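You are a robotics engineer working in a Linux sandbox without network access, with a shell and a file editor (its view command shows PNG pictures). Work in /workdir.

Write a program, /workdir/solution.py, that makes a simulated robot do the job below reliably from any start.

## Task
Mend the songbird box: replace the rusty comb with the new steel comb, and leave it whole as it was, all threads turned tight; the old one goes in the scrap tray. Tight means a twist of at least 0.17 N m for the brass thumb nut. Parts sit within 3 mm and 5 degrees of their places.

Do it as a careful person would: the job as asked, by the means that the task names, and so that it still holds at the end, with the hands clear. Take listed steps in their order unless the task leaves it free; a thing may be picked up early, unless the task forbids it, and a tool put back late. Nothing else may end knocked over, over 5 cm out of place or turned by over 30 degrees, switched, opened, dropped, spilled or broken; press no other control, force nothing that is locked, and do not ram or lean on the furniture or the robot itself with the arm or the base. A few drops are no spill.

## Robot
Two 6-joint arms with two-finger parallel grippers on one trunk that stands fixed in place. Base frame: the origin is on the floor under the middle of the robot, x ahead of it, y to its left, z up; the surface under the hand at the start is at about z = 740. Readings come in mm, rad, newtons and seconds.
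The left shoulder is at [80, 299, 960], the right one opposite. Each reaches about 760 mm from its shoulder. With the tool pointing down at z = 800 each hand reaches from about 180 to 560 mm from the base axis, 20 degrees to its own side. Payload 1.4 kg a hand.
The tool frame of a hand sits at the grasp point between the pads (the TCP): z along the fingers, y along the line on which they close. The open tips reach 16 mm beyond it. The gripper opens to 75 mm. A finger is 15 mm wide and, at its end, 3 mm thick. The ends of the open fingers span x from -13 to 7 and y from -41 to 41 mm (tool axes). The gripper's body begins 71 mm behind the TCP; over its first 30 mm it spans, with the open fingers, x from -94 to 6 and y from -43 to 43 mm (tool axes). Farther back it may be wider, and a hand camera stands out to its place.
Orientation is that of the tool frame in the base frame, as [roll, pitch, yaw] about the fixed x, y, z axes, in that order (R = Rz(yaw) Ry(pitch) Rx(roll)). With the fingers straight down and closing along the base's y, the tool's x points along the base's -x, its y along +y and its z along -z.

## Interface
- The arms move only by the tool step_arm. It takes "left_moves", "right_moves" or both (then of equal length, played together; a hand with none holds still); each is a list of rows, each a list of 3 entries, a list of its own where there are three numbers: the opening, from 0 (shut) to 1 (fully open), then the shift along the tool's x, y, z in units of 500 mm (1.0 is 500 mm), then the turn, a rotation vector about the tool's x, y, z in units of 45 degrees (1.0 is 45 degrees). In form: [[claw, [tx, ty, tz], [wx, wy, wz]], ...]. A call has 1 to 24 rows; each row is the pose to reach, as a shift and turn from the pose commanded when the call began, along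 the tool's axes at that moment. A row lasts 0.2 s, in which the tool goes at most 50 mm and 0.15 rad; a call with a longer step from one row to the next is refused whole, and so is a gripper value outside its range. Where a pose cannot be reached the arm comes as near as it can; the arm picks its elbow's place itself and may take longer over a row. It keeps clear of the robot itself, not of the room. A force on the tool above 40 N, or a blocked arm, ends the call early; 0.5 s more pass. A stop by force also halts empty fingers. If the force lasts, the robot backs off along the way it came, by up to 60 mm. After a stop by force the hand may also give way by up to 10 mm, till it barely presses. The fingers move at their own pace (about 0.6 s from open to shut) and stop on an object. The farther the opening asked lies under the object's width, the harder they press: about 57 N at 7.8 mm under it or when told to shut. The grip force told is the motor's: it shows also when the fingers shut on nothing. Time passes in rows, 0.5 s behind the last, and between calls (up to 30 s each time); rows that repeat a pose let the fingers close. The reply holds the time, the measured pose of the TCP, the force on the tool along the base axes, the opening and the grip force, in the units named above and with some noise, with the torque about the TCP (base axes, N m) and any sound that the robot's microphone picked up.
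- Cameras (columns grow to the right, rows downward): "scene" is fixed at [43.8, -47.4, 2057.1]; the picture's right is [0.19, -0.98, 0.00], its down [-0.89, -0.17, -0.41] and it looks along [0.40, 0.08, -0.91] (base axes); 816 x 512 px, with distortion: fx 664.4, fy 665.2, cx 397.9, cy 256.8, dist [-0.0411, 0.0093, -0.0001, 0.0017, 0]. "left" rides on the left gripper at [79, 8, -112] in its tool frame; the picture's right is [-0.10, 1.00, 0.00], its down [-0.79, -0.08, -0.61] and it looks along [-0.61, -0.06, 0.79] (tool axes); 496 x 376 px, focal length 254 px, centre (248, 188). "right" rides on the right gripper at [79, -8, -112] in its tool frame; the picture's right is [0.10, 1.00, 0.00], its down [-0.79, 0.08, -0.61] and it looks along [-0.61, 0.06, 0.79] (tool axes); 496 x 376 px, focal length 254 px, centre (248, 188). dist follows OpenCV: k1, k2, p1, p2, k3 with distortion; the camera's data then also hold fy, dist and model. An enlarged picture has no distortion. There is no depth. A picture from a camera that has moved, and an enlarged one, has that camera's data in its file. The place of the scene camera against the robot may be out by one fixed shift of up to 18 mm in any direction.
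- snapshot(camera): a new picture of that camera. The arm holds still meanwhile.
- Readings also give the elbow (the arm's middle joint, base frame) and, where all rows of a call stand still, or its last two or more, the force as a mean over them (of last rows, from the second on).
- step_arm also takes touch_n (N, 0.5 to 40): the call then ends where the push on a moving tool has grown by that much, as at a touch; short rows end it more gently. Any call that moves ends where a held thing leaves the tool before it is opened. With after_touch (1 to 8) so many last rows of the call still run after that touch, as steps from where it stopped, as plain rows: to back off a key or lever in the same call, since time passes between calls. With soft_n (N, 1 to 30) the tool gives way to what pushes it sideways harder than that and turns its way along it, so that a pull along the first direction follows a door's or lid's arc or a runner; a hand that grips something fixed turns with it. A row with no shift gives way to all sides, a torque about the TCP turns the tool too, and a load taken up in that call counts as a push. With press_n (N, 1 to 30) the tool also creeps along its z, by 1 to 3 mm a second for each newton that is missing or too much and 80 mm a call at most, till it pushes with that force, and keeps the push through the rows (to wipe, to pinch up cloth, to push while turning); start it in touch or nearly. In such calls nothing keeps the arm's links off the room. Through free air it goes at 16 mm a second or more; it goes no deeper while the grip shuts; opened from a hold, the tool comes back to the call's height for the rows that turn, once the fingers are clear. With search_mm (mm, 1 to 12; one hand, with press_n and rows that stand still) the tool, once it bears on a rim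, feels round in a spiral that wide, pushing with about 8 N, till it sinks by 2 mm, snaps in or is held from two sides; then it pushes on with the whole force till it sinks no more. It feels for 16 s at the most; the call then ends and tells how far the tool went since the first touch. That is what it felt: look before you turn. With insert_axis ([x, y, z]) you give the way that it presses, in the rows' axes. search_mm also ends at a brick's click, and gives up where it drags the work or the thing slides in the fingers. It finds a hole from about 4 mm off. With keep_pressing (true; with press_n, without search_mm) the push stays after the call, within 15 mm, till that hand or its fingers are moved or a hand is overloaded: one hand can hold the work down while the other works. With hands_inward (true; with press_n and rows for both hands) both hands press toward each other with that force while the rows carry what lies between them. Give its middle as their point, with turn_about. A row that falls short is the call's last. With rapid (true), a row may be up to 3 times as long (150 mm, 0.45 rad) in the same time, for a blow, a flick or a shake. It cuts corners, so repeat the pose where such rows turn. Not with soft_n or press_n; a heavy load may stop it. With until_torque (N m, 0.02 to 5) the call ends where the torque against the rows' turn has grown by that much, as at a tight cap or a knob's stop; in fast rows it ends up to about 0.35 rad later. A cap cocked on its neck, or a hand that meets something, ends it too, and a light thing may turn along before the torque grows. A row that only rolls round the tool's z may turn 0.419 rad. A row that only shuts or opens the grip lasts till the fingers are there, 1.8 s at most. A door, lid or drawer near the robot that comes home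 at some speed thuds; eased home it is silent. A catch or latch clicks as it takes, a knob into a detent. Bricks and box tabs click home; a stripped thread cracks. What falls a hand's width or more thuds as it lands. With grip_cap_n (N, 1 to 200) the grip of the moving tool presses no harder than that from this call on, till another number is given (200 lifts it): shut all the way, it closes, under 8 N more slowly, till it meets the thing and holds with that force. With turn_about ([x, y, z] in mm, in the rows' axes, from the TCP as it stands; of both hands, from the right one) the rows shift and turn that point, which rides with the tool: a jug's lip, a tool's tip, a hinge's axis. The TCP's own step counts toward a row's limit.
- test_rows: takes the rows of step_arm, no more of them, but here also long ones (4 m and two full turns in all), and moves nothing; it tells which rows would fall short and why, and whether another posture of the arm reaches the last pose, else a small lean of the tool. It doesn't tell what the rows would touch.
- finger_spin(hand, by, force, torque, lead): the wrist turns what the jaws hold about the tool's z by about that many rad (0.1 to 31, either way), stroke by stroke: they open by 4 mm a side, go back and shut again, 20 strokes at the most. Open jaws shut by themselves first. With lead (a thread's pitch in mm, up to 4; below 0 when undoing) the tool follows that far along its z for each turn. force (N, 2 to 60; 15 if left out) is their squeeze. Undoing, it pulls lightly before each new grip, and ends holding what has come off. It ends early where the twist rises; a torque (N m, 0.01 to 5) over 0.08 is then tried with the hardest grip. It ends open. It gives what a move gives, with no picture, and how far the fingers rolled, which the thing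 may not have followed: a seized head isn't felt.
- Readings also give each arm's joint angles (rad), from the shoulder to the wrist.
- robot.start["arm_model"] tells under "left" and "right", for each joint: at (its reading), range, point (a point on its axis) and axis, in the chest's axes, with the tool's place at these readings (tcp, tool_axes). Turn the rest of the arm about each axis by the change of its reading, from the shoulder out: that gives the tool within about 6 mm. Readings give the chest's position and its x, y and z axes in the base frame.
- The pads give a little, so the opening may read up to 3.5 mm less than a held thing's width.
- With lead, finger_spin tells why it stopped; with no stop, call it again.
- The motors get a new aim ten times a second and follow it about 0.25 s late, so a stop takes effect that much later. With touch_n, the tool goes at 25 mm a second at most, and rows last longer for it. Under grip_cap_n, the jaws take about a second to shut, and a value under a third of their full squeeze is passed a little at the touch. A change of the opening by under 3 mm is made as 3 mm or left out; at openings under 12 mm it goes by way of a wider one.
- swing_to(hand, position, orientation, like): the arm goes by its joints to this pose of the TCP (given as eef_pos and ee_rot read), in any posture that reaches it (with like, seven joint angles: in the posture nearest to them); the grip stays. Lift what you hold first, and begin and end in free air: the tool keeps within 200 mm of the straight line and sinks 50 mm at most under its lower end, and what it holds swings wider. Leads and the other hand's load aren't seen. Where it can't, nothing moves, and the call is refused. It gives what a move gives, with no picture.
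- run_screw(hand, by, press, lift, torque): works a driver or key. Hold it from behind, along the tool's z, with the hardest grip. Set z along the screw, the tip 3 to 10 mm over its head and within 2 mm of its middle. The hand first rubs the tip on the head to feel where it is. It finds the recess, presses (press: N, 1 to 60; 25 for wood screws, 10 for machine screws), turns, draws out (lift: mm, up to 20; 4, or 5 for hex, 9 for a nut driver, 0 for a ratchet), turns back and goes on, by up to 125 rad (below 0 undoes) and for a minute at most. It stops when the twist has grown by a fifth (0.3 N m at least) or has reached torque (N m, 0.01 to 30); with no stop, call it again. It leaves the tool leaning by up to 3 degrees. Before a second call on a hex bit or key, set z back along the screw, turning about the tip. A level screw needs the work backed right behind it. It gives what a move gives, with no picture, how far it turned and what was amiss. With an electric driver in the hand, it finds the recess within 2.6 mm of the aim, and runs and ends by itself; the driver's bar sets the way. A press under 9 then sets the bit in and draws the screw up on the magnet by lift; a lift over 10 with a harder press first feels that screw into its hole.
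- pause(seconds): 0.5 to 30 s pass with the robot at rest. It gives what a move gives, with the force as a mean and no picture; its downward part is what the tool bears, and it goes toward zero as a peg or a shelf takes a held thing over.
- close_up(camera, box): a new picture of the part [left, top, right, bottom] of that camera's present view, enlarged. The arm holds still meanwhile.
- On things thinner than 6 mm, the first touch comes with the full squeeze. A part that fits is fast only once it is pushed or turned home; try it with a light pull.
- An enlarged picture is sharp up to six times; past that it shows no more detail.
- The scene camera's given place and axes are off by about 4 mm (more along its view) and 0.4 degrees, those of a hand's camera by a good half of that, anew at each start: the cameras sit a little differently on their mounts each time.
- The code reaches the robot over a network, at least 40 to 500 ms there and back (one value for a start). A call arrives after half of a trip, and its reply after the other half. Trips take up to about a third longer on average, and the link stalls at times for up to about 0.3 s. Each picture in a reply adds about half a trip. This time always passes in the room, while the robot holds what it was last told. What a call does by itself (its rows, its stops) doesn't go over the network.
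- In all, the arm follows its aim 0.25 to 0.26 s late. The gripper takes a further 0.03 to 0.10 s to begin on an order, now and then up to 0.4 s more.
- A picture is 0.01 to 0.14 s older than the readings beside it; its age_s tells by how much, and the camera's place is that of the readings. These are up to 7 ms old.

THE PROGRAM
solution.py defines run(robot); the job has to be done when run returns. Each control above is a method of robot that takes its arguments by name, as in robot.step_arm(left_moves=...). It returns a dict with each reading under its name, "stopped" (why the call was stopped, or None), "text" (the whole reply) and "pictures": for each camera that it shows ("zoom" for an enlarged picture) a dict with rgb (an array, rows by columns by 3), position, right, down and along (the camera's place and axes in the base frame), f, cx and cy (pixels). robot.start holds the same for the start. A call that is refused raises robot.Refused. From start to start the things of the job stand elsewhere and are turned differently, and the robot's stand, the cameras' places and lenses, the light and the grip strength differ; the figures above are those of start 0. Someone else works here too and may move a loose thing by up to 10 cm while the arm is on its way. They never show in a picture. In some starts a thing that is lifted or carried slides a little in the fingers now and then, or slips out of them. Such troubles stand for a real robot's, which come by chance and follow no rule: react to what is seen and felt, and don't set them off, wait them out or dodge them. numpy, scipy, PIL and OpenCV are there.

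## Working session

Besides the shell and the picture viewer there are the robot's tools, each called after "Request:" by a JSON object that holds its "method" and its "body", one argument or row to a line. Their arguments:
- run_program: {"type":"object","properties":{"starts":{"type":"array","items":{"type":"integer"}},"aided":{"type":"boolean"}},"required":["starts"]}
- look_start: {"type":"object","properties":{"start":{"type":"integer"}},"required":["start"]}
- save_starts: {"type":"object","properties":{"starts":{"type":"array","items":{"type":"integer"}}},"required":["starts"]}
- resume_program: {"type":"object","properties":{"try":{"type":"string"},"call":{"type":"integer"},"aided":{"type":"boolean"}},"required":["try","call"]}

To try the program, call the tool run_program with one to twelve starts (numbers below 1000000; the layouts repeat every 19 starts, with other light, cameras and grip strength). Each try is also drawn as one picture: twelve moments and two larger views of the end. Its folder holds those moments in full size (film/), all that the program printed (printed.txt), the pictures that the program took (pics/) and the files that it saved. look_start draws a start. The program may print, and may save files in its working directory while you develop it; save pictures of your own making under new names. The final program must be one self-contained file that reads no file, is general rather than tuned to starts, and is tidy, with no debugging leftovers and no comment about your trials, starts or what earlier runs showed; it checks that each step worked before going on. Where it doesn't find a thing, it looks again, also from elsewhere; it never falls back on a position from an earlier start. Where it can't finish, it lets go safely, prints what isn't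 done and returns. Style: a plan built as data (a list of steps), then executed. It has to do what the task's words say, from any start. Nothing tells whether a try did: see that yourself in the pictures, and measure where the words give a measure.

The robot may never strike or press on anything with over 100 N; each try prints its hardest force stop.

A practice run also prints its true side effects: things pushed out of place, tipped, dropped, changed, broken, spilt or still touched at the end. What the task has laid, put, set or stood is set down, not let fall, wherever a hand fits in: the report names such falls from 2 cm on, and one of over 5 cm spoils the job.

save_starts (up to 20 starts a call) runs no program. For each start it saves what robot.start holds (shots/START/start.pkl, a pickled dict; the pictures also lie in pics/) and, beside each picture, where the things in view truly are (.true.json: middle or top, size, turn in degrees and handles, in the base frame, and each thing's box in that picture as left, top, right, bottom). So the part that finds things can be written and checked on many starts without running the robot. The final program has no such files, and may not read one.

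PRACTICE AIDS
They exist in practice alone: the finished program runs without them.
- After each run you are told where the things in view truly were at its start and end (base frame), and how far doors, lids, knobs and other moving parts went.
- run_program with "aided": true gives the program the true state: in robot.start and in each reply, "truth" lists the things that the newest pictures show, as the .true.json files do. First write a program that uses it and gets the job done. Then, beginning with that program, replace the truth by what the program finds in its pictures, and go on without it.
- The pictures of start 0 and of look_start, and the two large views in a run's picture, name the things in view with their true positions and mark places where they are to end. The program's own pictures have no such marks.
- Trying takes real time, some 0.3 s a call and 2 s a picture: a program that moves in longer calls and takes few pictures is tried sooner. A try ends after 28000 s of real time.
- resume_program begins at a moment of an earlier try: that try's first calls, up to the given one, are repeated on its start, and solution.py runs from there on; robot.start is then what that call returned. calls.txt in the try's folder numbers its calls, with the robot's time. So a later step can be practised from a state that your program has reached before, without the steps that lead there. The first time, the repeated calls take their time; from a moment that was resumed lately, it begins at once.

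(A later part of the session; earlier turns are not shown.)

```bash
cd /workdir && cat src/c_hand.py src/d_parts.py
```

```text
# ---------------------------------------------------------------- the arm

TABLE = 740.0
FULL_OPENING = 75.0
TIP = 15.5
JOINTS = [0, 1, 3, 4, 5, 6]
FINGER_EDGES = np.array([
    [(6.0, 2.6, 16), (5.8, 7.2, -9)], [(6.0, 8.9, -15), (5.6, 22.1, -46)], [(5.8, 0.4, 15.4), (5.8, 2, 15.4)],
    [(3.8, 0, 15), (-3.2, 0, 15)], [(-6.1, 0, 14), (-22.5, 0, -6)], [(-22.5, 0, -8), (-35.8, 0, -31)]])
FINGER_BODIES = [
    np.array([(6, 0, 15.4), (6, 2.6, 15.4), (-5, 0, 15), (-5, 2.6, 15), (6, 8, -12), (6, 0, -12), (-24, 0, -8),
              (-24, 8, -12)]),
    np.array([(6, 8, -12), (6, 0, -12), (-23, 0, -7), (-62, 0, -75), (6, 0, -64), (6, 26, -52), (6, 26, -64),
              (-62, 26, -75)])]


def gripper_bodies(width):
    """Corners of convex bodies that cover what the hand's camera sees of its own gripper."""
    bodies = [(body + [0, width / 2, 0]) * [1, side, 1] for body in FINGER_BODIES for side in (-1, 1)]
    slide = [(x, width / 2 + y, z) for x in (7, -20) for y in (-37, 28) for z in (-61, -85)]
    rail = [(7, y, z) for y in (-47, 47) for z in (-70, -125)]
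    return bodies + [np.array(slide), np.array(rail)]


def finger_outline(width):
    return [Lines(*[(ends + [0, width / 2, 0]) * [1, side, 1] for ends in FINGER_EDGES for side in (-1, 1)])]


class Trouble(Exception):
    """A step did not work."""


class Kinematics:
    def __init__(self, model, chest):
        self.at, self.limits = np.array(model["at"])[JOINTS], np.array(model["range"])[JOINTS]
        self.points = np.array(model["point"])[JOINTS] + chest
        self.axes = unit(np.array(model["axis"])[JOINTS])
        self.tool = pose(np.add(model["tcp"], chest), Rotation.from_matrix(np.transpose(model["tool_axes"])).as_matrix())
        self.limits += [0.03, -0.03]
        self.limits[2, 0] = 0.25

    def forward(self, q):
        """The tool's pose, and its nudges (in its own axes) per radian of each joint."""
        T, points, axes = np.eye(4), [], []
        for point, axis, turn in zip(self.points, self.axes, rot(self.axes * (q - self.at)[:, None])):
            points.append(apply(T, point))
            axes.append(T[:3, :3] @ axis)
            T = T @ pose(point - turn @ point, turn)
        T, axes = T @ self.tool, np.array(axes)
        return T, np.hstack([np.cross(axes, T[:3, 3] - points) @ T[:3, :3], axes @ T[:3, :3]]).T

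    def inverse(self, T, near=(0, 0.5, 1.3, 0.9, 1.57, 0), bend=0.0):
        """Joint angles for the pose T, with the elbow bent by bend at least, and by how many mm they miss it."""
        q, (low, high) = np.array(near), self.limits.T.copy()
        low[2] = max(low[2], bend)
        scale = np.array([1, 1, 1, 200, 200, 200])
        for _ in range(50):
            now, rates = self.forward(q)
            miss, rates = as_nudge(inv(now) @ T) * scale, rates * scale[:, None]
            if np.linalg.norm(miss) < 0.05:
                break
            slope = rates.T @ miss
            rates = rates * ~((q <= low) & (slope < 0) | (q >= high) & (slope > 0))
            step = np.linalg.solve(rates.T @ rates + (5 + 120 * np.linalg.norm(miss)) * np.eye(6), rates.T @ miss)
            if np.abs(step).max() < 1e-4:
                break
            q = np.clip(q + step * min(1, 0.4 / np.abs(step).max()), low, high)
        return q, np.linalg.norm(miss)

    def room(self, T):
        """Radians left to the nearest joint limit at the pose T; below zero where it is out of reach."""
        q, miss = self.inverse(T)
        gaps = np.minimum(q - self.limits[:, 0], self.limits[:, 1] - q) * [1, 1, 0.5, 1, 1, 1]
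        return gaps.min() if miss < 0.3 else -miss / 200


class Calibration:
    """A Kalman filter for where the hand truly is beside its readings, and for the places of things.

    Each joint has an offset that varies smoothly with its angle and its load. What that leaves
    unexplained is a local error, which is forgotten as the hand moves away.
    """

    LOCAL = spread(0.9, 0.2)
    OWN = 36

    def __init__(self, kinematics):
        self.kinematics, self.places, self.slots = kinematics, {}, {}
        joint = np.array([[0.8, 1.5, 1.5, 1.5, 1.5, 4.0], [0.5, 1, 1, 1, 0.7, 0.4], [0.5, 1, 1, 1, 0.7, 0.4],
                          [0, 4, 8, 12, 8, 0]]).ravel() * DEG
        self.x = np.zeros(self.OWN)
        self.P = np.diag(np.r_[joint ** 2, np.diag(self.LOCAL), np.diag(spread((1.5, 3, 1.5), 0.3))])
        self.last = None

    def place(self, name, T, cov):
        """Notes a thing at T and forgets what was known of it."""
        if name not in self.slots:
            self.slots[name] = slice(len(self.x), len(self.x) + 6)
            self.x, self.P = np.pad(self.x, (0, 6)), np.pad(self.P, (0, 6))
        slot, self.places[name] = self.slots[name], T
        self.P[slot], self.P[:, slot] = 0, 0
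        self.P[slot, slot] = cov

    def loosen(self, name, cov):
        self.P[self.slots[name], self.slots[name]] += cov

    def features(self, q):
        T, rates = self.kinematics.forward(q)
        load = -T[2, :3] @ (rates[:3] + np.cross(rates[3:].T, [-40, 0, -120]).T) / 1000
        swing = q - [0.2, 0.5, 1.4, 1.0, 1.57, 0]
        terms = (np.ones(6), np.sin(swing), np.cos(swing) - 1, load - [0, 0.42, 0.3, 0.05, 0, 0])
        return T, rates, np.hstack([np.diag(term) for term in terms])

    def error(self, q):
        """The true pose of the hand in the frame of its reading."""
        T, _, features = self.features(q)
        return inv(T) @ self.kinematics.forward(q + features @ self.x[:24])[0] @ nudge(self.x[24:30] + self.x[30:36])

    def moved(self, reading):
        if self.last is not None:
            step = as_nudge(inv(self.last) @ reading)
            keep = np.exp(-(np.linalg.norm(step[:3]) + 150 * np.linalg.norm(step[3:])) / 250)
            self.x[24:30] *= keep
            self.P[24:30] *= keep
            self.P[:, 24:30] *= keep
            self.P[24:30, 24:30] += (1 - keep ** 2) * self.LOCAL
        self.last = reading

    def expect(self, name, q, reading):
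        """A thing's pose in the hand's frame, its covariance, and its slope by the filter's state."""
        T = inv(reading @ self.error(q)) @ self.places[name]
        _, rates, features = self.features(q)
        carry, H = adjoint(inv(T)), np.zeros((6, len(self.x)))
        H[:, :self.OWN] = -carry @ np.hstack([rates @ features, np.eye(6), np.eye(6)])
        H[:, self.slots[name]] = np.eye(6)
        return T, H @ self.P @ H.T + carry @ spread(0.15, 0.08) @ carry.T, H

    def learn(self, fit, H):
        """Takes over a fit that began from what expect gave."""
        gain = self.P @ H.T @ fit.prior
        self.x += gain @ as_nudge(inv(fit.guess) @ fit.T)
        self.P -= gain @ (np.linalg.inv(fit.prior) - fit.cov) @ gain.T
        for name, slot in self.slots.items():
            self.places[name] = self.places[name] @ nudge(self.x[slot])
        self.x[self.OWN:] = 0


class Arm:
    """One arm, moved and measured in true coordinates."""

    def __init__(self, robot, side):
        self.robot, self.side = robot, side
        self.kinematics = Kinematics(robot.start["arm_model"][side], np.array(robot.start["chest position"]))
        self.calibration = Calibration(self.kinematics)
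        self.take(robot.start)
        self.aim, self.opening = self.reading, self.width
        picture = robot.start["pictures"][side]
        self.mount = inv(self.reading) @ camera_pose(picture)
        self.f, self.middle = picture["f"], np.array(picture["rgb"].shape[1::-1]) / 2

    def take(self, reply):
        get = lambda name: reply[f"{self.side}_{name}"]
        self.reply, self.text, self.stopped = reply, reply["text"], reply["stopped"]
        self.reading = pose(get("eef_pos"), Rotation.from_euler("xyz", get("ee_rot")).as_matrix())
        self.q, self.width = np.array(get("joint angles"))[JOINTS], get("gripper_width")
        self.force = np.array(reply.get(f"{self.side}_mean force", get("contact_force")))
        self.torque = np.array(get("ft_torque"))
        self.calibration.moved(self.reading)

    @property
    def T(self):
        return self.reading @ self.calibration.error(self.q)

    def as_read(self, T):
        """The reading at which the hand is truly at T."""
        reading = T @ inv(self.calibration.error(self.q))
        q = self.kinematics.inverse(reading)[0]
        q = self.kinematics.inverse(T @ inv(self.calibration.error(q)), q)[0]
        return T @ inv(self.calibration.error(q))

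    def room(self, T):
        return self.kinematics.room(self.as_read(T))

    def reachable(self, aims):
        """The aims, each drawn back within the joints' ranges."""
        q, kept = self.q, []
        for aim in aims:
            q, miss = self.kinematics.inverse(aim, q)
            kept.append(aim if miss < 0.3 else self.kinematics.forward(q)[0])
        return kept

    def send(self, aims, openings=None, **options):
        """Plays the aims, one a row. After a stop or a pressing call the aim is where the hand is."""
        rows, aims = [], self.reachable(aims)
        for aim, self.opening in zip(aims, openings or [self.opening] * len(aims)):
            x = as_nudge(inv(self.aim) @ aim)
            rows.append([min(1.0, self.opening / FULL_OPENING), list(x[:3] / 500), list(x[3:] / (45 * DEG))])
        self.take(self.robot.step_arm(**{f"{self.side}_moves": rows}, **options))
        row = re.search(r"stopped in row (\d+).*lies on the row's line", self.stopped or "")
        if row:
            start, end = [self.aim, *aims][int(row[1]) - 1:int(row[1]) + 1]
            scale = np.array([1, 1, 1, 100, 100, 100])
            way, got = (as_nudge(inv(start) @ T) for T in (end, self.reading))
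            self.aim = start @ nudge(way * ((way * scale) @ (got * scale)) / max((way * scale) @ (way * scale), 1e-6))
        else:
            self.aim = self.reading if self.stopped or "out of reach" in self.text or "press_n" in options else aims[-1]

    def glide(self, goals, pace=30.0, rest=1, **options):
        """Runs straight through the goals (as read), pace mm a row; slower where the arm falls short."""
        aims, last = [], self.aim
        for goal in goals:
            x = as_nudge(inv(last) @ goal)
            n = int(max(np.linalg.norm(x[:3]) / pace, np.linalg.norm(x[3:]) / min(0.13, pace / 150))) + 1
            aims += [last @ nudge(x * (k + 1) / n) for k in range(n)]
            last = goal
        aims += [last] * rest
        for first in range(0, len(aims), 24):
            self.send(aims[first:first + 24], **options)
            short = re.search(r"out of reach.*?row (\d+)", self.text)
            if short and not self.stopped and pace > 8:
                return self.glide(aims[first + int(short[1]) - 1:], pace / 2, 0, **options)
            self.stopped = self.stopped or short and "the pose is out of reach"
            if self.stopped:
                break

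    def go(self, *goals, **options):
        self.glide([self.as_read(goal) for goal in goals], **options)

    def settle(self, goal, within=0.6, tries=5):
        """Creeps to the goal against the joints' friction."""
        wanted = self.as_read(goal)
        for _ in range(tries):
            miss = as_nudge(inv(self.reading) @ wanted)
            if np.linalg.norm(miss[:3]) < within or self.stopped:
                break
            self.send([self.aim @ nudge(0.6 * miss)] * 2)

    def set_opening(self, width, **options):
        self.opening = width
        self.send([self.aim] * 3, **options)

    def picture(self, box):
        if box is None:
            return self.robot.snapshot(camera=self.side)["pictures"][self.side]
        return self.robot.close_up(camera=self.side, box=[int(round(v)) for v in box])["pictures"]["zoom"]

    def view(self, box=None, bare=False):
        """What the hand's camera shows, or a part of it enlarged, in the hand's frame. Grainy pictures are averaged."""
        pictures = []
        while True:
            pictures.append(self.picture(box))
            mean = np.mean([picture["rgb"] for picture in pictures], axis=0)
            view = View({**pictures[0], "rgb": mean}, self.mount, () if bare else gripper_bodies(self.width))
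            if view.grain < 0.026 or len(pictures) == 3:
                log(f"    grain {view.grain:.3f} of {len(pictures)}") if len(pictures) > 1 else 0 #dev
                return view

    def close_up(self, point, radius):
        """An enlarged picture of what lies within radius of a point in the hand's frame."""
        seen = apply(inv(self.mount), point)
        half = np.clip(radius * self.f / max(seen[2], 1), self.middle[1] / 6, self.middle[1]) * self.middle / self.middle[1]
        centre = np.clip(seen[:2] / max(seen[2], 1) * self.f + self.middle, half, 2 * self.middle - half)
        return self.view([*centre - half, *centre + half])


def camera_pose(picture):
    axes = np.transpose([picture["right"], picture["down"], picture["along"]])
    return pose(picture["position"], Rotation.from_matrix(axes).as_matrix())


# ---------------------------------------------------------------- the box and its parts
# Every frame has its origin under the middle of the thing. On the box, the label faces -x and the studs stand at +y.

def tipped(y, z, degrees):
    return pose((0, y, z), rot([degrees * DEG, 0, 0]))


def placed(shape, T):
    return [Placed(piece, T) for piece in shape]


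STUD_X, STUD_Y, STUD_TOP, POST_TOP = 27.0, 56.0, 73.5, 121.0
THREAD_PITCH = 0.8
TIGHT, TIGHT_ENOUGH = 0.29, 0.21  # N m: the 0.17 asked for, with room for the error of the reading
DOWN = 2.0  # a nut that stands less high over its seat may be bearing on the bar
SUNK = 2.5  # one that comes tight this far under its seat is upside down
LOOSE = 4.0  # one that stands higher may have left the thread
BASE = [Block((-64, -93, 0), (64, 93, 26), 5)]
POST = [Drum(0, 0, 33, POST_TOP, 3)]
WORKS = [Block((-45.5, -74.7, 26), (45.5, 74.7, 33), 0.8), Block((-36, 5.6, 33.8), (36, 22.5, 50.7), 8.44),
         Drum(16.2, -47.3, 33, 46.8, 20, (False, True)), Drum(-26, -40, 33, 36.7, 13, (False, True)),
         Block((-38.8, 47, 33), (38.8, 65, 41)), *[Drum(x, STUD_Y, 41, 72.4, 2.55) for x in (-STUD_X, STUD_X)]]
TRAY_RIMS = [Lines(*[[(13 - a, y, z), (a - 13, y, z)] for y in (-b, b)], *[[(x, 13 - b, z), (x, b - 13, z)] for x in (-a, a)])
             for a, b, z in ((64.7, 54.6, 21.5), (60.8, 51, 0))]
TRAY_FLOOR = 4.0
TRAY_WALLS = [Block(*np.sort(np.array(corners) * [side, side, 1], axis=0)) for side in (-1, 1)
              for corners in ([(58, -55, 0), (65, 55, 22)], [(-65, 48, 0), (65, 55, 22)])]
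COVER = [Block((-53, -82, 0), (53, 82, 68)), Drum(0, 0, 68, 84, 16)]
COVER_RING = [Placed(Block((39, -11, 68), (43.3, 11, 73)), level(0, 0, 0, yaw)) for yaw in range(0, 360, 30)]
BRASS, GILT, WOOD, RUST, STEEL, RED = (0.57, 0.05), (0.54, 0.07), (0.51, 0.16), (0.65, 0.08), (0.4, 0.26), (0.7, 0.11)


# A way to take a part: the point between the pads, the axis they close along (None: any across z) and their reading.
Pinch = collections.namedtuple("Pinch", "point axis width")


def pinching(point, yaw, pitch, bank, depth):
    """A hand that has the point between its pads, depth beyond the TCP; bank leans it towards one finger."""
    return level(*point, yaw) @ pose(axes=rot(bank * DEG * X)) @ tool(pitch=pitch) @ pose(-depth * UP)


class Thing:
    """A shape that looks the same when turned by symmetry degrees (0: by any).

    Fallen over, it lies with one of the directions ups on top. Tint is the colour of the shape's first piece.
    Clarity is below 1 where its edges are faint. Its bulk is that of the shape's solid pieces, if not given.
    """

    def __init__(self, shape, symmetry, ups=(), tint=None, clarity=1.0, bulk=None):
        self.shape, self.symmetry, self.tint, self.clarity = shape, symmetry, tint, clarity
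        self.corners = np.vstack([piece.corners for piece in shape])
        self.low, self.high = self.corners.min(axis=0), self.corners.max(axis=0)
        self.middle, self.radius = (self.low + self.high) / 2, np.linalg.norm(self.high - self.low) / 2
        self.bulk = [Solid(piece.corners) for piece in bulk or shape if not isinstance(piece, (Circle, Lines))]
        self.rests = [self.resting(turning(up, UP)) for up in (UP, *ups)]

    def resting(self, axes):
        """Its pose with these axes, standing on z = 0 with its middle over the origin."""
        return pose((*-(axes @ self.middle)[:2], -(self.corners @ axes[2]).min()), axes)

    def span(self, T):
        """The heights of its lowest and highest points at T."""
        heights = apply(T, self.corners)[:, 2]
        return heights.min(), heights.max()

    def off_colour(self, fit):
        """How far the colour under a fit is from the thing's own."""
        view, corners = fit.views[-1], self.shape[0].corners
        eye = apply(inv(fit.T), view.mount[:3, 3])
        if self.tint is None or np.mean(np.any([piece.hides(eye, corners) for piece in self.shape[1:]], axis=0)) > 0.85:
            return 0.0
        return np.linalg.norm(view.tint(apply(fit.T, corners)) - self.tint)

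    def tilt(self, T):
        """The degrees from its pose T to the nearest way in which it rests on a level surface."""
        ups = [unit(T[2, :3] * [1, 1, 0] + 1e-9 * X) if not self.symmetry and abs(rest[2, 2]) < 0.5 else rest[2, :3]
               for rest in self.rests]
        return np.arccos(min(1.0, max(up @ T[2, :3] for up in ups))) / DEG

    def gap(self, T, points):
        """The least distance from the points to the thing at T."""
        local = apply(inv(T), points)
        return min(solid.gap(local) for solid in self.bulk)


class Part(Thing):
    """A part of the box.

    It is taken by the first of its pinches, the fingertips no lower than floor. On the box the hand faces along yaw
    with pitch. Raised by free, it is off what it sits on; raised by entry, it begins to fit. Let go of with a lean
    of up to steady, it falls back upright.
    """

    def __init__(self, shape, seat, pinches, floor, yaw, pitch, entry, free, squeeze=200, along=0, steady=30, **looks):
        super().__init__(shape, **looks)
        self.seat, self.pinches, self.floor = pose(seat), [Pinch(*pinch) for pinch in pinches], floor
        self.grip, self.width = self.pinches[0].point[2], self.pinches[0].width
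        self.yaw, self.pitch, self.entry, self.free = yaw, pitch, entry, free
        self.squeeze, self.along, self.steady = squeeze, along, steady

    def grasp(self, yaw, pitch, bank=0.0, along=0.0):
        """The hand's pose in the frame of the upright part."""
        depth = TIP - (self.grip - self.floor - 5.8 * np.sin(pitch * DEG)) / np.cos(pitch * DEG)
        return pinching(apply(level(0, 0, self.grip, yaw), along * X), yaw, pitch, bank, depth)


def holes(*heights):
    return [Circle(x, 0, z, 3.3) for x in (-STUD_X, STUD_X) for z in heights]


def nut(x):
    return Part([Drum(0, 0, 4, 14, 12.4), Drum(0, 0, 0, 4, 7), Circle(0, 0, 14, 2.75), Circle(0, 0, 0, 4.2)],
                (x, STUD_Y, 63), [(z * UP, None, 23.3) for z in (9, 6)], floor=2, yaw=0, pitch=13,
                entry=10.5, free=10.5, steady=45, symmetry=0, ups=(X, -UP), tint=BRASS)


def comb(pitch, along, tint):
    return Part([Block((-39, -9, 0), (39, 9, 13)), Block((-34.9, -32.4, 0.5), (34.9, -9, 3.4)), *holes(0, 13)],
                (0, STUD_Y, 41), [(9.5 * UP, Y, 17.2), ((0, -11.7, 2), Y, 40.5), (6.5 * UP, UP, 12.2)],
                floor=5, yaw=0, pitch=pitch, entry=32.5, free=32.5, along=along,
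                symmetry=360, ups=(-UP, -Y), tint=tint)


PARTS = {
    "dome": Part([Drum(0, 0, 82.8, 94.3, 9), Circle(0, 0, 96, 6.9), Drum(0, 0, 0.4, 48, 38, (True, False)),
                  Placed(Ball(), pose(48 * UP), (37.8, 37.8, 34))],
                 (0, 0, 94), [(89 * UP, None, 17)], floor=82, yaw=0, pitch=27, entry=5, free=58, squeeze=35,
                 symmetry=0, ups=[X], tint=BRASS, clarity=0.7),
    "bird": Part([Drum(0, 0, 0, 12.5, 9.5), Placed(Ball(), tipped(0.5, 24.9, -27), (8.6, 13.8, 8.3)),
                  Placed(Ball(), tipped(-11, 35.2, 0), (6.6, 6.6, 6.6)),
                  Placed(Block((-3.7, -5.6, -1), (3.7, 5.6, 1)), tipped(19.2, 18.4, -12))],
                 (0, 0, 111), [*[(z * UP, None, 17.8) for z in (7.5, 4, 1.5)], ((0, -7.5, 20.9), UP, 40.5)],
                 floor=2.8, yaw=-90, pitch=28, entry=10, free=10, steady=17,
                 symmetry=360, ups=(X, -X), tint=GILT, clarity=0.8),
    "cover": Part([*COVER, Circle(0, 0, 73, 43.3), Circle(0, 0, 73, 39.4)],
                  (0, 0, 26), [(78 * UP, None, 31)], floor=71, yaw=0, pitch=22, entry=35, free=95,
                  symmetry=180, ups=(X, Y), tint=WOOD, bulk=COVER + COVER_RING),
    "near nut": nut(-STUD_X),
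    "far nut": nut(STUD_X),
    "bar": Part([Block((-38.6, -7.8, 0.1), (38.6, 7.8, 8.9)), *holes(0, 9)],
                (0, STUD_Y, 54), [(6 * UP, Y, 15), (4.5 * UP, UP, 8.2)], floor=2.6, yaw=0, pitch=15, entry=19.5,
                free=19.5, steady=50, symmetry=180, ups=[Y], tint=BRASS),
    "rusty comb": comb(pitch=36, along=-20, tint=RUST),
    "steel comb": comb(pitch=15, along=0, tint=STEEL),
}
THINGS = {
    "box": Thing(BASE + POST + WORKS, 180, bulk=[*BASE, *WORKS, Drum(0, 0, 33, POST_TOP, 7)]),
    "tray": Thing([*TRAY_RIMS, Solid(np.vstack([rim.corners for rim in TRAY_RIMS]))], 180, tint=RED, clarity=0.85,
                  bulk=TRAY_WALLS),
    **PARTS,
}
```

```bash
cd /workdir && cat src/e_bench.py src/f_look.py
```

```text
# ---------------------------------------------------------------- moving among the things

NEAR_EDGE = 200.0
REACH = 690.0
STAND = Thing([Block((-200, -420, TABLE - 50), (175, 420, TABLE + 130)), Drum(60, 300, TABLE, 1030, 60)], 360)


def box_points(low, high, step=16):
    grid = np.meshgrid(*[np.linspace(a, b, int((b - a) / step) + 1 + (b > a)) for a, b in zip(low, high)])
    return np.stack(grid, axis=-1).reshape(-1, 3)


BODY = np.vstack([box_points((-100, -49, -190), (11, 49, -66), 28), box_points((-100, -49, -52), (11, 49, -52), 12),
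                  box_points((7, -24, -150), (97, 40, -96), 20), box_points((111, -24, -150), (111, 40, -112), 20)])
HEEL = [(-32, -16), (-42, -25), (-50, -31), (-58, -36), (-68, -40), (-78, -43), (-88, -45), (-99, -47)]


def hand_points(width):
    """Points that fill the fingers and, with some room to spare, their heels, the hand's body and its camera."""
    finger = [(x, y, z) for z in [*np.linspace(15.4, -9, 9), -15, -22, -30, -40, -50]
              for x in np.linspace(6, np.interp(-z, (-15.4, 7, 30, 50), (-5, -23, -36, -48)), 6)
              for y in (0, np.interp(-z, (-15.4, 12, 50), (2.6, 8, 25)))]
    finger += [(x, share * -z, z) for x, z in HEEL for share in (0, 0.28, 0.56)]
    return np.vstack([BODY, *[np.add(finger, [0, width / 2, 0]) * [1, side, 1] for side in (-1, 1)]])


def facing(hand):
    """The heading of a hand, as tool takes it."""
    return np.arctan2(-hand[0, 1], hand[1, 1]) / DEG


class Bench:
    """What is where, and how the left hand gets about between it all.

    Each thing is seated on the box, lying by itself, held or lost.
    """

    def __init__(self, robot):
        self.robot, self.arm = robot, Arm(robot, "left")
        self.calibration, self.places = self.arm.calibration, self.arm.calibration.places
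        self.shoulder = self.arm.kinematics.points[0, :2]
        self.seated = {name: part.seat for name, part in PARTS.items() if name != "steel comb"}
        self.lying, self.lost = set(), {}
        self.held, self.hold, self.pinch = None, None, None
        self.shunned, self.outlines = [], {}

    def where(self, name):
        return self.places["box"] @ self.seated[name] if name in self.seated else self.places[name]

    def known(self):
        return self.lying | set(self.seated if "box" in self.lying else ())

    def lose(self, name, point):
        self.lying.discard(name)
        self.seated.pop(name, None)
        self.lost[name] = point

    def over_box(self, point, margin=0.0):
        return "box" in self.lying and np.all(
            np.abs(apply(inv(self.places["box"]), point)[:2]) < THINGS["box"].high[:2] + margin)

    def box_levels(self):
        """The heights at which something that has fallen onto the box may lie."""
        return [94] if "cover" in self.seated else [30, 44, 58]

    def ceiling(self):
        """The height that the hand keeps above while a thing is lost."""
        tops = [self.box_levels()[-1] + THINGS[name].high[2] + 25 for name, last in self.lost.items()
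                if last is not None and self.over_box(last, 40)]
        return TABLE + (max([135] + tops) if self.lost else 0)

    def bearing(self, point):
        return np.arctan2(*(point[:2] - self.shoulder)[::-1]) / DEG

    def gap(self, points, ignore=()):
        """The least distance from the points to the things and to the robot's own stand."""
        return min([STAND.gap(pose(), points)]
                   + [THINGS[name].gap(self.where(name), points) for name in self.known() - set(ignore)])

    def cloud(self, hands, width):
        """Points that fill the hand at each of these poses."""
        if round(width) not in self.outlines:
            self.outlines[round(width)] = hand_points(width)
        return np.vstack([apply(hand, self.outlines[round(width)]) for hand in hands])

    def clearance(self, hands):
        """The least gap between the hand, with what it holds, at these poses and the table or the things on it."""
        points = self.cloud(hands, self.arm.opening)
        if self.held:
            load = box_points(PARTS[self.held].low, PARTS[self.held].high)
            points = np.vstack([points, *[apply(hand @ self.hold, load) for hand in hands]])
        return min(self.gap(points), points[:, 2].min() - TABLE)

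    def off_stand(self, hand):
        """The pose, moved ahead till the hand is well clear of the robot's own stand."""
        while STAND.gap(pose(), self.cloud([hand], self.arm.opening)) < 30:
            hand = pose(8 * X) @ hand
        return hand

    def travel(self, goal):
        """Goes to a pose in free air, over whatever stands between; a long way leads over any loose part."""
        arm, kinematics = self.arm, self.arm.kinematics
        ends, least = [arm.T, goal], self.ceiling()
        if np.linalg.norm(ends[0][:2, 3] - goal[:2, 3]) > 80:
            tops = [PARTS[name].span(self.places[name])[1] for name in self.lying & set(PARTS)]
            least = max(least, max(tops, default=TABLE) + 30 + (PARTS[self.held].grip if self.held else 0))
        for height in np.linspace(max(min(T[2, 3] for T in ends), least), TABLE + 335, 18):
            tops = [arm.as_read(raised(T, max(0, height - T[2, 3]))) for T in ends]
            first, last = (kinematics.inverse(T, bend=0.6)[0] for T in tops)
            joints = np.linspace(first, last, int(np.abs((last - first) * [2, 2, 2, 1, 1, 1]).max() / 0.12) + 2)
            path = [self.off_stand(kinematics.forward(q)[0]) for q in joints]
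            if self.clearance([T @ self.calibration.error(q) for T, q in zip(path, joints)]) > 22:
                break
        arm.glide(path + [arm.as_read(goal)], pace=40)
        self.check()

    def check(self):
        """Raises where the last move lost what the hand held or was stopped."""
        arm, name = self.arm, self.held
        if name and arm.stopped:
            arm.send([arm.aim] * 3)
            arm.stopped = arm.stopped or "a move was cut short"
        if name and abs(arm.width - self.pinch.width) > 4:
            self.held = None
            self.lose(name, (arm.T @ self.hold)[:3, 3])
            raise Trouble(f"the {name} slipped out of the fingers")
        if arm.stopped:
            raise Trouble(f"the arm was stopped: {arm.stopped}")


# ---------------------------------------------------------------- seeing and finding

OUTLOOKS = [(560, 220, 480), (580, 440, 380), (560, -10, 400), (560, 240, 340), (380, 440, 380), (380, 220, 380),
            (380, 0, 380), (420, 600, 380)]
SHIFTED = spread((9, 9, 0), (0, 0, 6))
FLAT, ASKEW = spread((12, 12, 0.3), (0.05, 0.05, 6)), spread(4.5, 8)
SURE, LIKELY = 0.52, 0.45  # merits of a fit to a thing that is sought
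SHOWS = 0.3  # share of its edges that a thing shows where it is expected


class Lookout(Bench):
    def shape(self, name, without=None):
        """A thing's shape; the box's includes those of its parts that show."""
        if name != "box":
            return THINGS[name].shape
        outside = [n for n in self.seated if n in ("cover", "dome") or n == "bird" and "dome" not in self.seated]
        names, shape = (outside, BASE + POST) if "cover" in self.seated else (self.seated, BASE + POST + WORKS)
        return shape + [piece for n in names if n != without for piece in placed(PARTS[n].shape, self.seated[n])]

    def pictures(self, name, focus=None, radius=55):
        """Views of a thing: a close-up of a small one; of a large one the whole picture and a close-up of focus."""
        arm, thing = self.arm, THINGS[name]
        T, cov, _ = self.calibration.expect(name, arm.q, arm.reading)
        if thing.radius < 60:
            return [arm.close_up(apply(T, thing.middle), thing.radius + 6 + 2 * np.sqrt(cov[0, 0] + cov[1, 1]))]
        return [arm.view()] + ([] if focus is None else [arm.close_up(apply(T, focus), radius)])

    def screens(self, name):
        """What may hide a thing from the hand's camera, as shapes with their poses in the hand's frame."""
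        found = [(PARTS[self.held].shape, self.hold)] if self.held else []
        if name in PARTS:
            eye, middle = (self.arm.T @ self.arm.mount)[:3, 3], apply(self.places[name], PARTS[name].middle)
            found += [(self.shape(other), inv(self.arm.T) @ self.places[other]) for other in self.lying - {name, "tray"}
                      if THINGS[other].gap(self.places[other], line(eye, middle, 10)[0]) < PARTS[name].radius]
        return found

    def sight(self, name, views, without=None):
        """Lays a thing's shape onto the views and, if it fits, corrects its place and the hand's."""
        arm = self.arm
        T, cov, H = self.calibration.expect(name, arm.q, arm.reading)
        others = self.screens(name)
        if without:
            others.append((PARTS[without].shape, T @ self.seated[without]))
        fit = Fit(views, self.shape(name, without), T, cov, others)
        if fit.share < 0.56:
            shifted = Fit(views, fit.shape, T, cov + SHIFTED, others)
            if shifted.share > max(0.5, fit.share + 0.1) and shifted.count > 0.6 * fit.count:
                self.calibration.loosen(name, SHIFTED)
                fit = shifted
        fit.good = fit.share > SHOWS and fit.count > 40
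        if fit.good:
            self.calibration.learn(fit, H)
        return fit

    def expect_at_place(self, name, views):
        """Measures a thing, unless it is hidden; raises if it is gone."""
        fit = self.sight(name, views)
        if fit.count > 120 and not fit.good:
            self.lose(name, self.places[name][:3, 3])
            raise Trouble(f"the {name} is not where it was")

    def look_at(self, name):
        """Looks at a thing where it is, on the box or off it."""
        if name in self.seated:
            self.expect_at_place("box", self.pictures("box", apply(self.seated[name], (0, 0, PARTS[name].grip))))
        else:
            self.expect_at_place(name, self.pictures(name))

    def inspect(self, views=None):
        """Measures how the held part sits in the fingers, which it may have slid in."""
        arm, part = self.arm, PARTS[self.held]
        views = views or [arm.view() if part.radius > 60 else arm.close_up(apply(self.hold, part.middle), part.radius + 8)]
        carry = adjoint(inv(self.hold) @ pose((0, 0, 10)))
        roll = spread(0, (0, 0, 4 if self.held == "bird" else 0))
        fit, slid, far = (Fit(views, part.shape, self.hold, carry @ cov @ carry.T + roll) for cov in (
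            spread((0.8, 0.5, 0.8), 0.35), spread((3, 1, 3), (1.5, 5, 1.5)), spread((6, 1, 6), (2, 15, 2))))
        for other in (slid, far):
            if other.score > fit.score + 0.1 * other.count:
                fit = other
        if fit.share > SHOWS:
            self.hold = fit.T
        return fit

    def learn_camera(self):
        """Finds where the hand's camera sits from the outline of the fingers."""
        arm = self.arm
        arm.set_opening(45)
        views = [arm.view(bare=True), arm.view([160, 120, 336, 253], bare=True)]
        fit = Fit(views[:1], finger_outline(arm.width), np.eye(4), spread(2.5, 0.2))
        fit = Fit(views, finger_outline(arm.width), fit.T, spread(1.5, 0.2))
        if fit.share < 0.45:
            raise Trouble("the hand's camera does not show the fingers")
        arm.mount = inv(fit.T) @ arm.mount
        return fit

    def view_from(self, target, distance, turn=0.0, pitch=20.0):
        """Goes where the camera shows the target clear of the fingers, as nearly as asked as the arm can."""
        options = [(abs(p - pitch) + abs(d - distance) / 5 + abs(t - turn) / 2, p, d, t) for p in range(0, 46, 5)
                   for d in distance * np.array([0.8, 1, 1.2, 1.5]) for t in {turn, turn / 2, 0}]
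        for _, p, d, t in sorted(options):
            axes = tool((0, 0, 0), self.bearing(target) + t, p)[:3, :3]
            hand = pose(target - axes @ (d * np.array([-0.36, -0.06, 0.93]) + [79, 8, -112]), axes)
            if hand[0, 3] < 600 and -130 < hand[1, 3] < 700 and hand[2, 3] > self.ceiling() \
                    and self.arm.room(hand) > 0.05 and self.clearance([hand]) > 30:
                self.travel(hand)
                return True
        return False

    def scan(self, name, view, centre, on_box, tiles):
        """Scored poses of a thing that lies round centre, on the table or on the box, by the edges in the view."""
        thing, shape, back, tile = THINGS[name], self.shape(name), inv(self.arm.T), 130
        rests = thing.rests[:1] if self.lost[name] is None else thing.rests
        heights = self.box_levels() if on_box else [6 * (name == "steel comb")]
        for index, height, rest in itertools.product(np.ndindex(tiles, tiles), heights, rests):
            middle = np.r_[centre[:2] + (np.array(index) - (tiles - 1) / 2) * tile, TABLE + height]
            scale = np.linalg.norm(apply(back, middle) - view.mount[:3, 3]) / view.f
            slack = max(thing.radius / 16, 1.3 * scale)
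            steps = np.arange(-tile / 2, tile / 2, 1.4 * slack)
            spots = middle + np.stack(np.meshgrid(steps, steps, [0]), axis=-1).reshape(-1, 3)
            spots = spots[view.shows(view.pixels(apply(back, spots))) & (spots[:, 0] > NEAR_EDGE - 30)
                          & (np.linalg.norm(spots[:, :2] - self.shoulder, axis=1) < REACH)]
            period = thing.symmetry if abs(rest[2, 2]) > 0.9 else 360
            turns = int(period * DEG * thing.radius / (2 * slack)) + 1 if len(spots) else 0
            for yaw in np.linspace(-period / 2, period / 2, turns, endpoint=False):
                T = level(*spots.mean(axis=0), yaw) @ rest
                marks = Marks(view, shape, back @ T, (), 2 * slack / scale, whole=True)
                value = marks.likeness(back @ T, (spots - spots.mean(axis=0)) @ T[:3, :3], round(2 * slack / scale) / 2)
                yield value.max(), level(*spots[value.argmax()], yaw) @ rest

    def guesses(self, name, view, centre, on_box, tiles, count):
        """The likeliest poses from a scan: at different places or, within one tile, also differently turned."""
        thing, found = THINGS[name], []
        for _, T in sorted(self.scan(name, view, centre, on_box, tiles), key=lambda row: -row[0]):
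            apart = [(np.linalg.norm(apply(T, thing.middle) - apply(other, thing.middle)),
                      np.linalg.norm(rotvec(inv(T) @ other)) / DEG) for other in found]
            if len(found) < count and all(way > 40 if tiles > 1 else way > thing.radius / 4 or turn > 25 for way, turn in apart):
                found.append(T)
        return found

    def masked_view(self):
        """A picture in which the box and the parts whose places are known are blanked out."""
        back = inv(self.arm.T)
        hidden = [apply(back @ self.where(name), box_points(*solid.bounds, 999))
                  for name in self.known() - {"tray"} for solid in THINGS[name].bulk]
        if self.held:
            hidden.append(apply(self.hold, box_points(PARTS[self.held].low, PARTS[self.held].high, 999)))
        view = self.arm.view()
        view.blank([corners for corners in hidden if apply(inv(view.mount), corners)[:, 2].min() > 30])
        return view

    def plausible(self, name, T):
        """Whether a part at T would rest on the table or the box, and not be one of the others."""
        part = PARTS[name]
        lowest, middle = part.span(T)[0] - TABLE, apply(T, part.middle)
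        if self.over_box(middle):
            rests = self.box_levels()[0] - 12 < lowest < self.box_levels()[-1] + 25
        else:
            rests = -7 < lowest < 14 and part.tilt(T) < 30
        return rests and all(
            np.linalg.norm(apply(self.where(other), PARTS[other].middle) - middle) > 0.6 * min(part.radius, PARTS[other].radius)
            for other in self.known() & set(PARTS))

    def identify(self, name, guess):
        """The best fit of a thing about the guess, in a close-up, or None.

        It lies flat on the table and the right way up, unless the picture clearly shows otherwise.
        """
        arm, thing, fits = self.arm, THINGS[name], []
        middle = apply(guess, thing.middle)
        on_box, seen = name in PARTS and self.over_box(middle), apply(inv(arm.T), middle)
        view = arm.close_up(seen, 1.2 * thing.radius + 25)
        coarse = view.reduced(max(1, int(thing.radius / 28 * view.f / np.linalg.norm(seen - view.mount[:3, 3]))))
        hypotheses = [(guess, ASKEW)] * (name in PARTS)
        for T in self.guesses(name, coarse, middle, on_box, 1, 4 if self.lost[name] is None else 8):
            tip = adjoint(pose(axes=T[:3, :3].T))
            hypotheses += [(raised(T, TABLE - thing.span(T)[0]), tip @ FLAT @ tip.T)] * (not on_box)
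            hypotheses += [(T, ASKEW)] * (name in PARTS)
        for T, cov in hypotheses:
            self.calibration.place(name, T, cov)
            fit = Fit([view], self.shape(name), *self.calibration.expect(name, arm.q, arm.reading)[:2], self.screens(name))
            oddness = max(0.0, 4 * thing.off_colour(fit) - 0.25) + max(0.0, thing.tilt(arm.T @ fit.T) - 12) / 100 * (not on_box)
            fit.supposed, fit.merit = (T, cov), fit.merit / thing.clarity - oddness
            fit.weight = fit.evidence() * (0.85 if cov is ASKEW else 1) * (0.93 if lean(T) > 1 else 1)
            log("    guess", cov is not ASKEW, txt(T), "->", txt(arm.T @ fit.T), f"{fit.merit:.2f} {fit.weight:.0f}", fit.count) #dev
            if name not in PARTS or self.plausible(name, arm.T @ fit.T):
                fits.append(fit)
        if not fits:
            return None
        merit = max(fit.merit for fit in fits)
        best = max((fit for fit in fits if fit.merit > merit - 0.15), key=lambda fit: fit.weight)
        best.merit = merit
        return best

    def second_look(self, name, T):
        """Goes nearer to what may be a lost thing, and to another side; gives the best fit there, if any."""
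        middle, last = apply(T, THINGS[name].middle), self.lost.pop(name)
        self.calibration.place(name, T, ASKEW)
        self.lying.add(name)
        try:
            there = self.view_from(middle, 190 + 1.1 * THINGS[name].radius, turn=25 if middle[1] < self.shoulder[1] else -25)
        finally:
            self.lose(name, last)
        return self.identify(name, T) if there else None

    def accept(self, name, fit, merit):
        """Notes a lost thing as found by this fit, if that has the merit."""
        if not fit or fit.merit < merit:
            return False
        self.calibration.place(name, *fit.supposed)
        if self.sight(name, fit.views).good:
            self.places[name] = raised(self.places[name], max(0.0, TABLE - THINGS[name].span(self.places[name])[0]))
            self.lying.add(name)
            del self.lost[name]
        return name in self.lying

    def outlooks(self, name, side):
        """Where to look for a thing, as (target, distance, turn): first where it was last or else on the given side."""
        last = self.lost[name]
        if last is None:
            order = sorted(OUTLOOKS, key=lambda outlook: (outlook[0] < 500, -side * outlook[1]))
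        else:
            order = [(*last[:2] + 45 * unit(last[:2] - self.shoulder), 400),
                     *sorted(OUTLOOKS, key=lambda outlook: np.linalg.norm(last[:2] - outlook[:2]))]
        outlooks = [(np.array([x, y, TABLE]), distance, 0) for x, y, distance in order]
        if name in PARTS and last is not None and self.over_box(last, 60):
            top = apply(self.places["box"], self.box_levels()[-1] * UP)
            at = 0 if self.over_box(last) else 1
            outlooks[at:at] = [(top, 320, turn) for turn in (-50, 50)]
        return outlooks

    def find(self, name, side=0):
        """Searches for a thing; a likely fit is taken only after a second look."""
        arm, doubts = self.arm, []
        self.lost.setdefault(name, None)
        if not self.held:
            arm.opening = 0
        for target, distance, turn in self.outlooks(name, side):
            on_box, fits = target[2] > TABLE, []
            if self.view_from(target, distance, turn, pitch=np.interp(target[0], (300, 560), (5, 25))):
                view = arm.close_up(apply(inv(arm.T), target), 130) if on_box else self.masked_view()
                for guess in self.guesses(name, view, target, on_box, 2 if on_box else 5, 6):
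                    fits += filter(None, [self.identify(name, guess)])
                    if fits and fits[-1].merit > 0.6:
                        break
            best = max(fits, key=lambda fit: fit.merit, default=None)
            fit = best and best.merit > 0.36 and self.second_look(name, arm.T @ best.T)
            if self.accept(name, fit, SURE):
                return
            if fit and fit.merit > LIKELY - 0.05:
                doubts.append((fit.merit, len(doubts), arm.T @ fit.T))
        if not doubts or not self.accept(name, self.second_look(name, max(doubts)[2]), LIKELY):
            raise Trouble(f"the {name} is nowhere to be seen")

    def survey_box(self):
        """Looks at the box from several sides, which also shows how the hand is off its readings."""
        for turn, pitch in ((-40, 15), (10, 35), (55, 20)):
            self.view_from(apply(self.places["box"], (0, 0, 70)), 325, turn, pitch)
            self.look_at("box")
```

```bash
cd /workdir && cat src/g_handle.py
```

```text
# ---------------------------------------------------------------- taking and setting down

PITCHES = (-30, -18, 0, 15, 30, 42, 48)


def most_upright(part, grasp):
    """The pose nearest to upright in which a hand at this grasp can set a part on the table."""
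    slant, axis = 180 - lean(grasp), unit(np.cross(grasp[:3, 2], -UP) + 1e-9 * Y)
    for angle in np.arange(max(0, slant - 48), slant + 1, 2):
        rest = part.resting(rot(angle * DEG * axis))
        if apply(rest @ grasp, BODY)[:, 2].min() > 2:
            break
    return rest


class Handling(Lookout):
    def headroom(self, name, T, hand):
        """How far the hand must rise from this pose for its tips to be over a part at T."""
        return PARTS[name].span(T)[1] - apply(hand, TIP * UP)[2] + 2

    def approach(self, name, grasp, pinch=None):
        """Brings the open fingers down round a part, looking at it on the way."""
        arm, self.pinch = self.arm, pinch or PARTS[name].pinches[0]
        above = self.headroom(name, self.where(name), self.where(name) @ grasp)
        arm.opening = self.pinch.width + 13
        self.travel(raised(self.where(name) @ grasp, above + 35))
        self.look_at(name)
        for height, pace in ((above + 4, 15), (0, 8)):
            goal = raised(self.where(name) @ grasp, height)
            arm.go(raised(goal, arm.T[2, 3] - goal[2, 3]), goal, pace=pace)
            self.check()
            self.look_at(name)
        arm.settle(self.where(name) @ grasp, within=1.2)
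        self.check()

    def grip(self, name):
        """Shuts the fingers on a part, again and higher up where they catch what it sits on."""
        arm, width = self.arm, self.pinch.width
        arm.set_opening(0, grip_cap_n=PARTS[name].squeeze)
        for _ in range(2):
            if arm.width > width + 1.2:
                arm.set_opening(arm.width + 8)
                arm.glide([raised(arm.aim, 2.5)], pace=2.5, rest=2)
                arm.set_opening(0)
        if abs(arm.width - width) > 2.5:
            self.lose(name, self.where(name)[:3, 3])
            raise Trouble(f"the fingers missed the {name}")
        self.check()

    def carry(self, name, hand):
        """Notes that the part, gripped with the hand at that pose, is squared up by the pads and goes with them."""
        hold = inv(hand) @ self.where(name)
        point, axis = apply(hold, self.pinch.point), self.pinch.axis
        across = unit(Y - hold[1, 2] * hold[:3, 2]) if axis is None else hold[:3, :3] @ axis
        square = turning(across, np.sign(across[1]) * Y)
        self.held, self.hold = name, pose(point * [1, 0, 1], square) @ pose(-point) @ hold
        self.seated.pop(name, None)
        self.lying.discard(name)

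    def lift(self, name, height):
        """Grips a part and lifts it straight up; the pull grows by steps till the part comes."""
        arm = self.arm
        self.grip(name)
        start = arm.T
        for pull in range(12, 110, 8):
            arm.go(raised(start, pull), pace=4, rest=2)
            if arm.T[2, 3] - start[2, 3] > 7 or arm.stopped:
                break
        else:
            arm.go(start, pace=8)
            raise Trouble(f"the {name} does not come off")
        self.carry(name, start)
        self.check()
        arm.go(raised(start, max(height, arm.T[2, 3] - start[2, 3])), pace=8)
        self.check()
        self.inspect()

    def take_off(self, name):
        part = PARTS[name]
        self.approach(name, part.grasp(part.yaw, part.pitch, along=part.along))
        self.lift(name, part.free + 15)

    def usable(self, hand, width, ignore=(), room=0.1, gap=8):
        """Whether the hand can go straight down to this pose, within its reach and clear of the things around."""
        hands = [raised(hand, height) for height in (0, 15, 45)]
        points = self.cloud(hands, width)
        return points[:, 2].min() > TABLE - 1 and self.gap(points, ignore) > gap \
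            and all(self.arm.room(T) > room for T in hands[::2])

    def choose_grasp(self, name, ignore=()):
        """The most natural way to take a part that lies on the table, or None."""
        part, place = PARTS[name], self.where(name)
        bearing = self.bearing(place[:3, 3])
        turns = range(0, 360, 15) if part.symmetry == 0 else (0, 180)
        keeps_turn = name in ("steel comb", "bird", "cover", "bar", "dome")
        options = [(3 * abs(bank) + 4 * abs(skew) + abs(pitch - part.pitch) + abs(along - part.along)
                    + (70 * (turn != 0) if keeps_turn else abs(wrap(heading(place) + turn - bearing)) / 5),
                    part.yaw + turn + skew, pitch, bank, along)
                   for turn in turns for pitch in {part.pitch, 0, 22, 30, 36, 42} for bank in (0, -8, 8, -16, 16)
                   for skew in ((0, -15, 15, -30, 30) if name in ("bird", "cover") else (0,))
                   for along in ({part.along, -20, 0} if name.endswith(("comb", "bar")) else (0,))]
        for room, gap in ((0.12, 8), (0.02, 2)):
            for _, yaw, pitch, bank, along in sorted(options):
                grasp = part.grasp(yaw, pitch, bank, along)
                if abs(wrap(heading(place) + yaw - bearing)) < 140 \
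                        and self.usable(place @ grasp, part.width + 13, [name, *ignore], room, gap):
                    return grasp
        return None

    def righting_grasp(self, name):
        """The grasp and pinch for a part in any pose with which it can be stood up, or else laid better for that."""
        part, place, options = PARTS[name], self.where(name), []
        for rank, pinch in enumerate(part.pinches):
            axes = [rot(a * DEG * UP) @ Y for a in range(0, 360, 15)] if pinch.axis is None else [pinch.axis, -pinch.axis]
            for (x, y, z), pitch, depth in itertools.product(axes @ place[:3, :3].T, PITCHES, (8, 12)):
                if abs(z) < 0.65:
                    bank = np.arcsin(z) / DEG
                    hand = pinching(apply(place, pinch.point), np.arctan2(-x, y) / DEG, pitch, bank, depth)
                    left = lean(most_upright(part, inv(place) @ hand))
                    ahead = place[:2, 2] @ level(0, 0, 0, facing(hand))[:2, 0]
                    turn = abs(wrap(facing(hand) - self.bearing(place[:3, 3])))
                    cost = (left / 2 if left < part.steady else left + 100 + 30 * ahead) \
                        + abs(bank) / 2 + abs(pitch - 15) / 8 + depth / 2 + turn / 30 + 2 * rank
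                    options.append((cost, len(options), hand, pinch))
        for room, gap in ((0.08, 1.2), (0.02, 0.2)):
            for _, _, hand, pinch in sorted(options):
                if part.gap(place, self.cloud([hand], pinch.width + 3)) > 0 \
                        and self.usable(hand, pinch.width + 13, (), room, gap):
                    return inv(place) @ hand, pinch
        self.lose(name, place[:3, 3])
        raise Trouble(f"the {name} lies where the fingers can't take it")

    def stand_up(self, name):
        """Brings a part that has fallen over or onto the box upright on the table, a quarter turn at a time."""
        for _ in range(5):
            if lean(self.where(name)) < 25 and not self.over_box(apply(self.where(name), PARTS[name].middle)):
                return
            self.approach(name, *self.righting_grasp(name))
            self.lift(name, 25)
            self.set_down(self.parking())
        raise Trouble(f"the {name} does not stand up")

    def pick_up(self, name):
        """Takes a part from the table; another one that is in the hand's way is first put elsewhere."""
        self.stand_up(name)
        grasp = self.choose_grasp(name)
        if grasp is None:
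            for other in sorted(self.lying & set(PARTS) - {name, "rusty comb"}):
                if self.choose_grasp(name, [other]) is not None and self.choose_grasp(other) is not None:
                    self.shunned.append(self.where(other)[:3, 3])
                    self.pick_up(other)
                    self.set_down(self.parking())
                    return self.pick_up(name)
            self.lose(name, self.where(name)[:3, 3])
            raise Trouble(f"the {name} lies out of reach")
        self.approach(name, grasp)
        self.lift(name, 25)

    def lower(self, goal, lag=5.0, most=25.0):
        """Lowers the held part to the goal and on till something bears it; tells by how much it ends above it."""
        arm, hand = self.arm, goal @ inv(self.hold)
        for depth in np.arange(lag + 2, most + 1, 5):
            arm.go(raised(hand, -depth), pace=4, rest=2)
            self.check()
            if arm.T[2, 3] - hand[2, 3] + depth > lag:
                break
        return arm.T[2, 3] - hand[2, 3]

    def let_go(self):
        """Eases off the push, opens and rises clear; gives the pose where the part was left."""
        arm, name = self.arm, self.held
        arm.glide([raised(arm.reading, -1)], pace=5)
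        left = arm.T @ self.hold
        arm.set_opening(self.pinch.width + 11)
        self.held = None
        arm.go(raised(arm.T, self.headroom(name, left, arm.T) + 12), pace=8)
        return left

    def set_down(self, spot):
        """Sets the held part down at a spot on a level surface, and sees how it lies there."""
        name = self.held
        self.travel(raised(spot, 25) @ inv(self.hold))
        self.inspect()
        self.arm.go(raised(spot, 8) @ inv(self.hold), pace=8, rest=0)
        if self.lower(spot) > 9:
            self.shunned.append(spot[:3, 3])
            raise Trouble(f"something is in the way of the {name}")
        left = self.let_go()
        flat = PARTS[name].span(spot)[0] < TABLE + 1
        if flat and lean(spot) > 10:
            self.lose(name, apply(left, PARTS[name].middle))
            return self.find(name)
        self.lying.add(name)
        self.calibration.place(name, level(*left[:2, 3], TABLE if flat else TABLE + TRAY_FLOOR, heading(left)),
                               spread((4, 4, 0.2), (0.1, 0.1, 3)) if flat else spread((4, 4, 1), (1, 1, 3)))
        self.look_at(name)

    def lanes(self):
        """Points that the hand will sweep where it has to work low: at the comb's seat, the tray and the new comb."""
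        old, new = PARTS["rusty comb"], PARTS["steel comb"]
        grasp = old.grasp(0, old.pitch, along=old.along)
        hands = [self.places["box"] @ old.seat @ grasp]
        if "rusty comb" in self.seated:
            hands += [self.tray_spot(inv(grasp)) @ grasp @ pose((0, side, 0)) for side in (-12, 12)]
        if "steel comb" in self.lying:
            place = self.places["steel comb"]
            hands += [place @ new.grasp(turn, 40) for turn in (0, 180)
                      if abs(wrap(heading(place) + turn - self.bearing(place[:3, 3]))) < 110]
        return self.cloud(hands, 30)

    def parking(self, wish=None):
        """A free spot for the held part, near the box and out of the hand's way; if it can, it allows the grasp wish.

        A part that can't be stood upright as it is held is laid with its top towards the hand that takes it next.
        """
        part, lanes, grasp = PARTS[self.held], self.lanes(), inv(self.hold)
        body, rest, options = box_points(part.low, part.high, 25), most_upright(part, grasp), []
        if lean(rest) > part.steady:
            wish = inv(rest) @ pinching(10 * UP, np.arctan2(*-rest[1::-1, 2]) / DEG, PITCHES[-1], 0, 8)
        hands, width = [grasp] + ([] if wish is None else [wish]), self.pinch.width + 13
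        lifts = [max(6 * (lean(rest) > 1), -self.cloud([rest @ hand], width)[:, 2].min()) for hand in hands]
        for x, y, turn in itertools.product(range(270, 471, 25), range(-60, 571, 30), range(-90, 91, 30)):
            point = np.array([x, y, TABLE])
            bearing = self.bearing(point)
            spot = level(*point, bearing + turn - facing(rest @ grasp)) @ rest
            turns = [abs(wrap(facing(spot @ hand) - bearing)) for hand in hands]
            if np.linalg.norm(point[:2] - self.shoulder) > 240 \
                    and all(np.linalg.norm(point - other) > 40 + part.radius for other in self.shunned):
                far = np.linalg.norm(point[:2] - self.places["box"][:2, 3]) + max(0, 340 - x)
                options.append((far + turns[0] + 1.5 * sum(turns[1:]), len(options), spot, turns))
        for count, margin in itertools.product(range(len(hands), 0, -1), (45, 25, 10)):
            for _, _, spot, turns in sorted(options):
                points = apply(spot, body)
                if max(turns[:count]) < 100 and points[:, 0].min() > NEAR_EDGE and self.gap(points) > margin \
                        and part.gap(spot, lanes) > margin * 0.6 \
                        and all(self.usable(raised(spot @ hand, lift), width, room=0.15, gap=margin * 0.6)
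                                for hand, lift in zip(hands[:count], lifts)):
                    return spot
        raise Trouble(f"there is no room to put the {self.held} down")

    def tray_spot(self, hold):
        """The old comb's pose in the tray, its far end raised only if the hand can't reach otherwise."""
        part, middle = PARTS["rusty comb"], self.places["tray"][:3, 3]
        back = level(0, 0, 0, -facing(inv(hold))) @ pose((0, -part.middle[1], 0))
        heel = pose((part.low[0], 0, 0))
        for tilt, short, turn in itertools.product(range(0, 33, 4), (0, 10), (0, -15, 15, -30, 30)):
            spot = level(*middle[:2], TABLE + TRAY_FLOOR, self.bearing(middle) + turn) @ pose((-short, 0, 0)) \
                @ heel @ pose(axes=rot([0, -tilt * DEG, 0])) @ inv(heel) @ back
            if self.usable(spot @ inv(hold), part.width + 11, ["tray"], room=0.01):
                return spot
        raise Trouble("the tray is out of reach")
```

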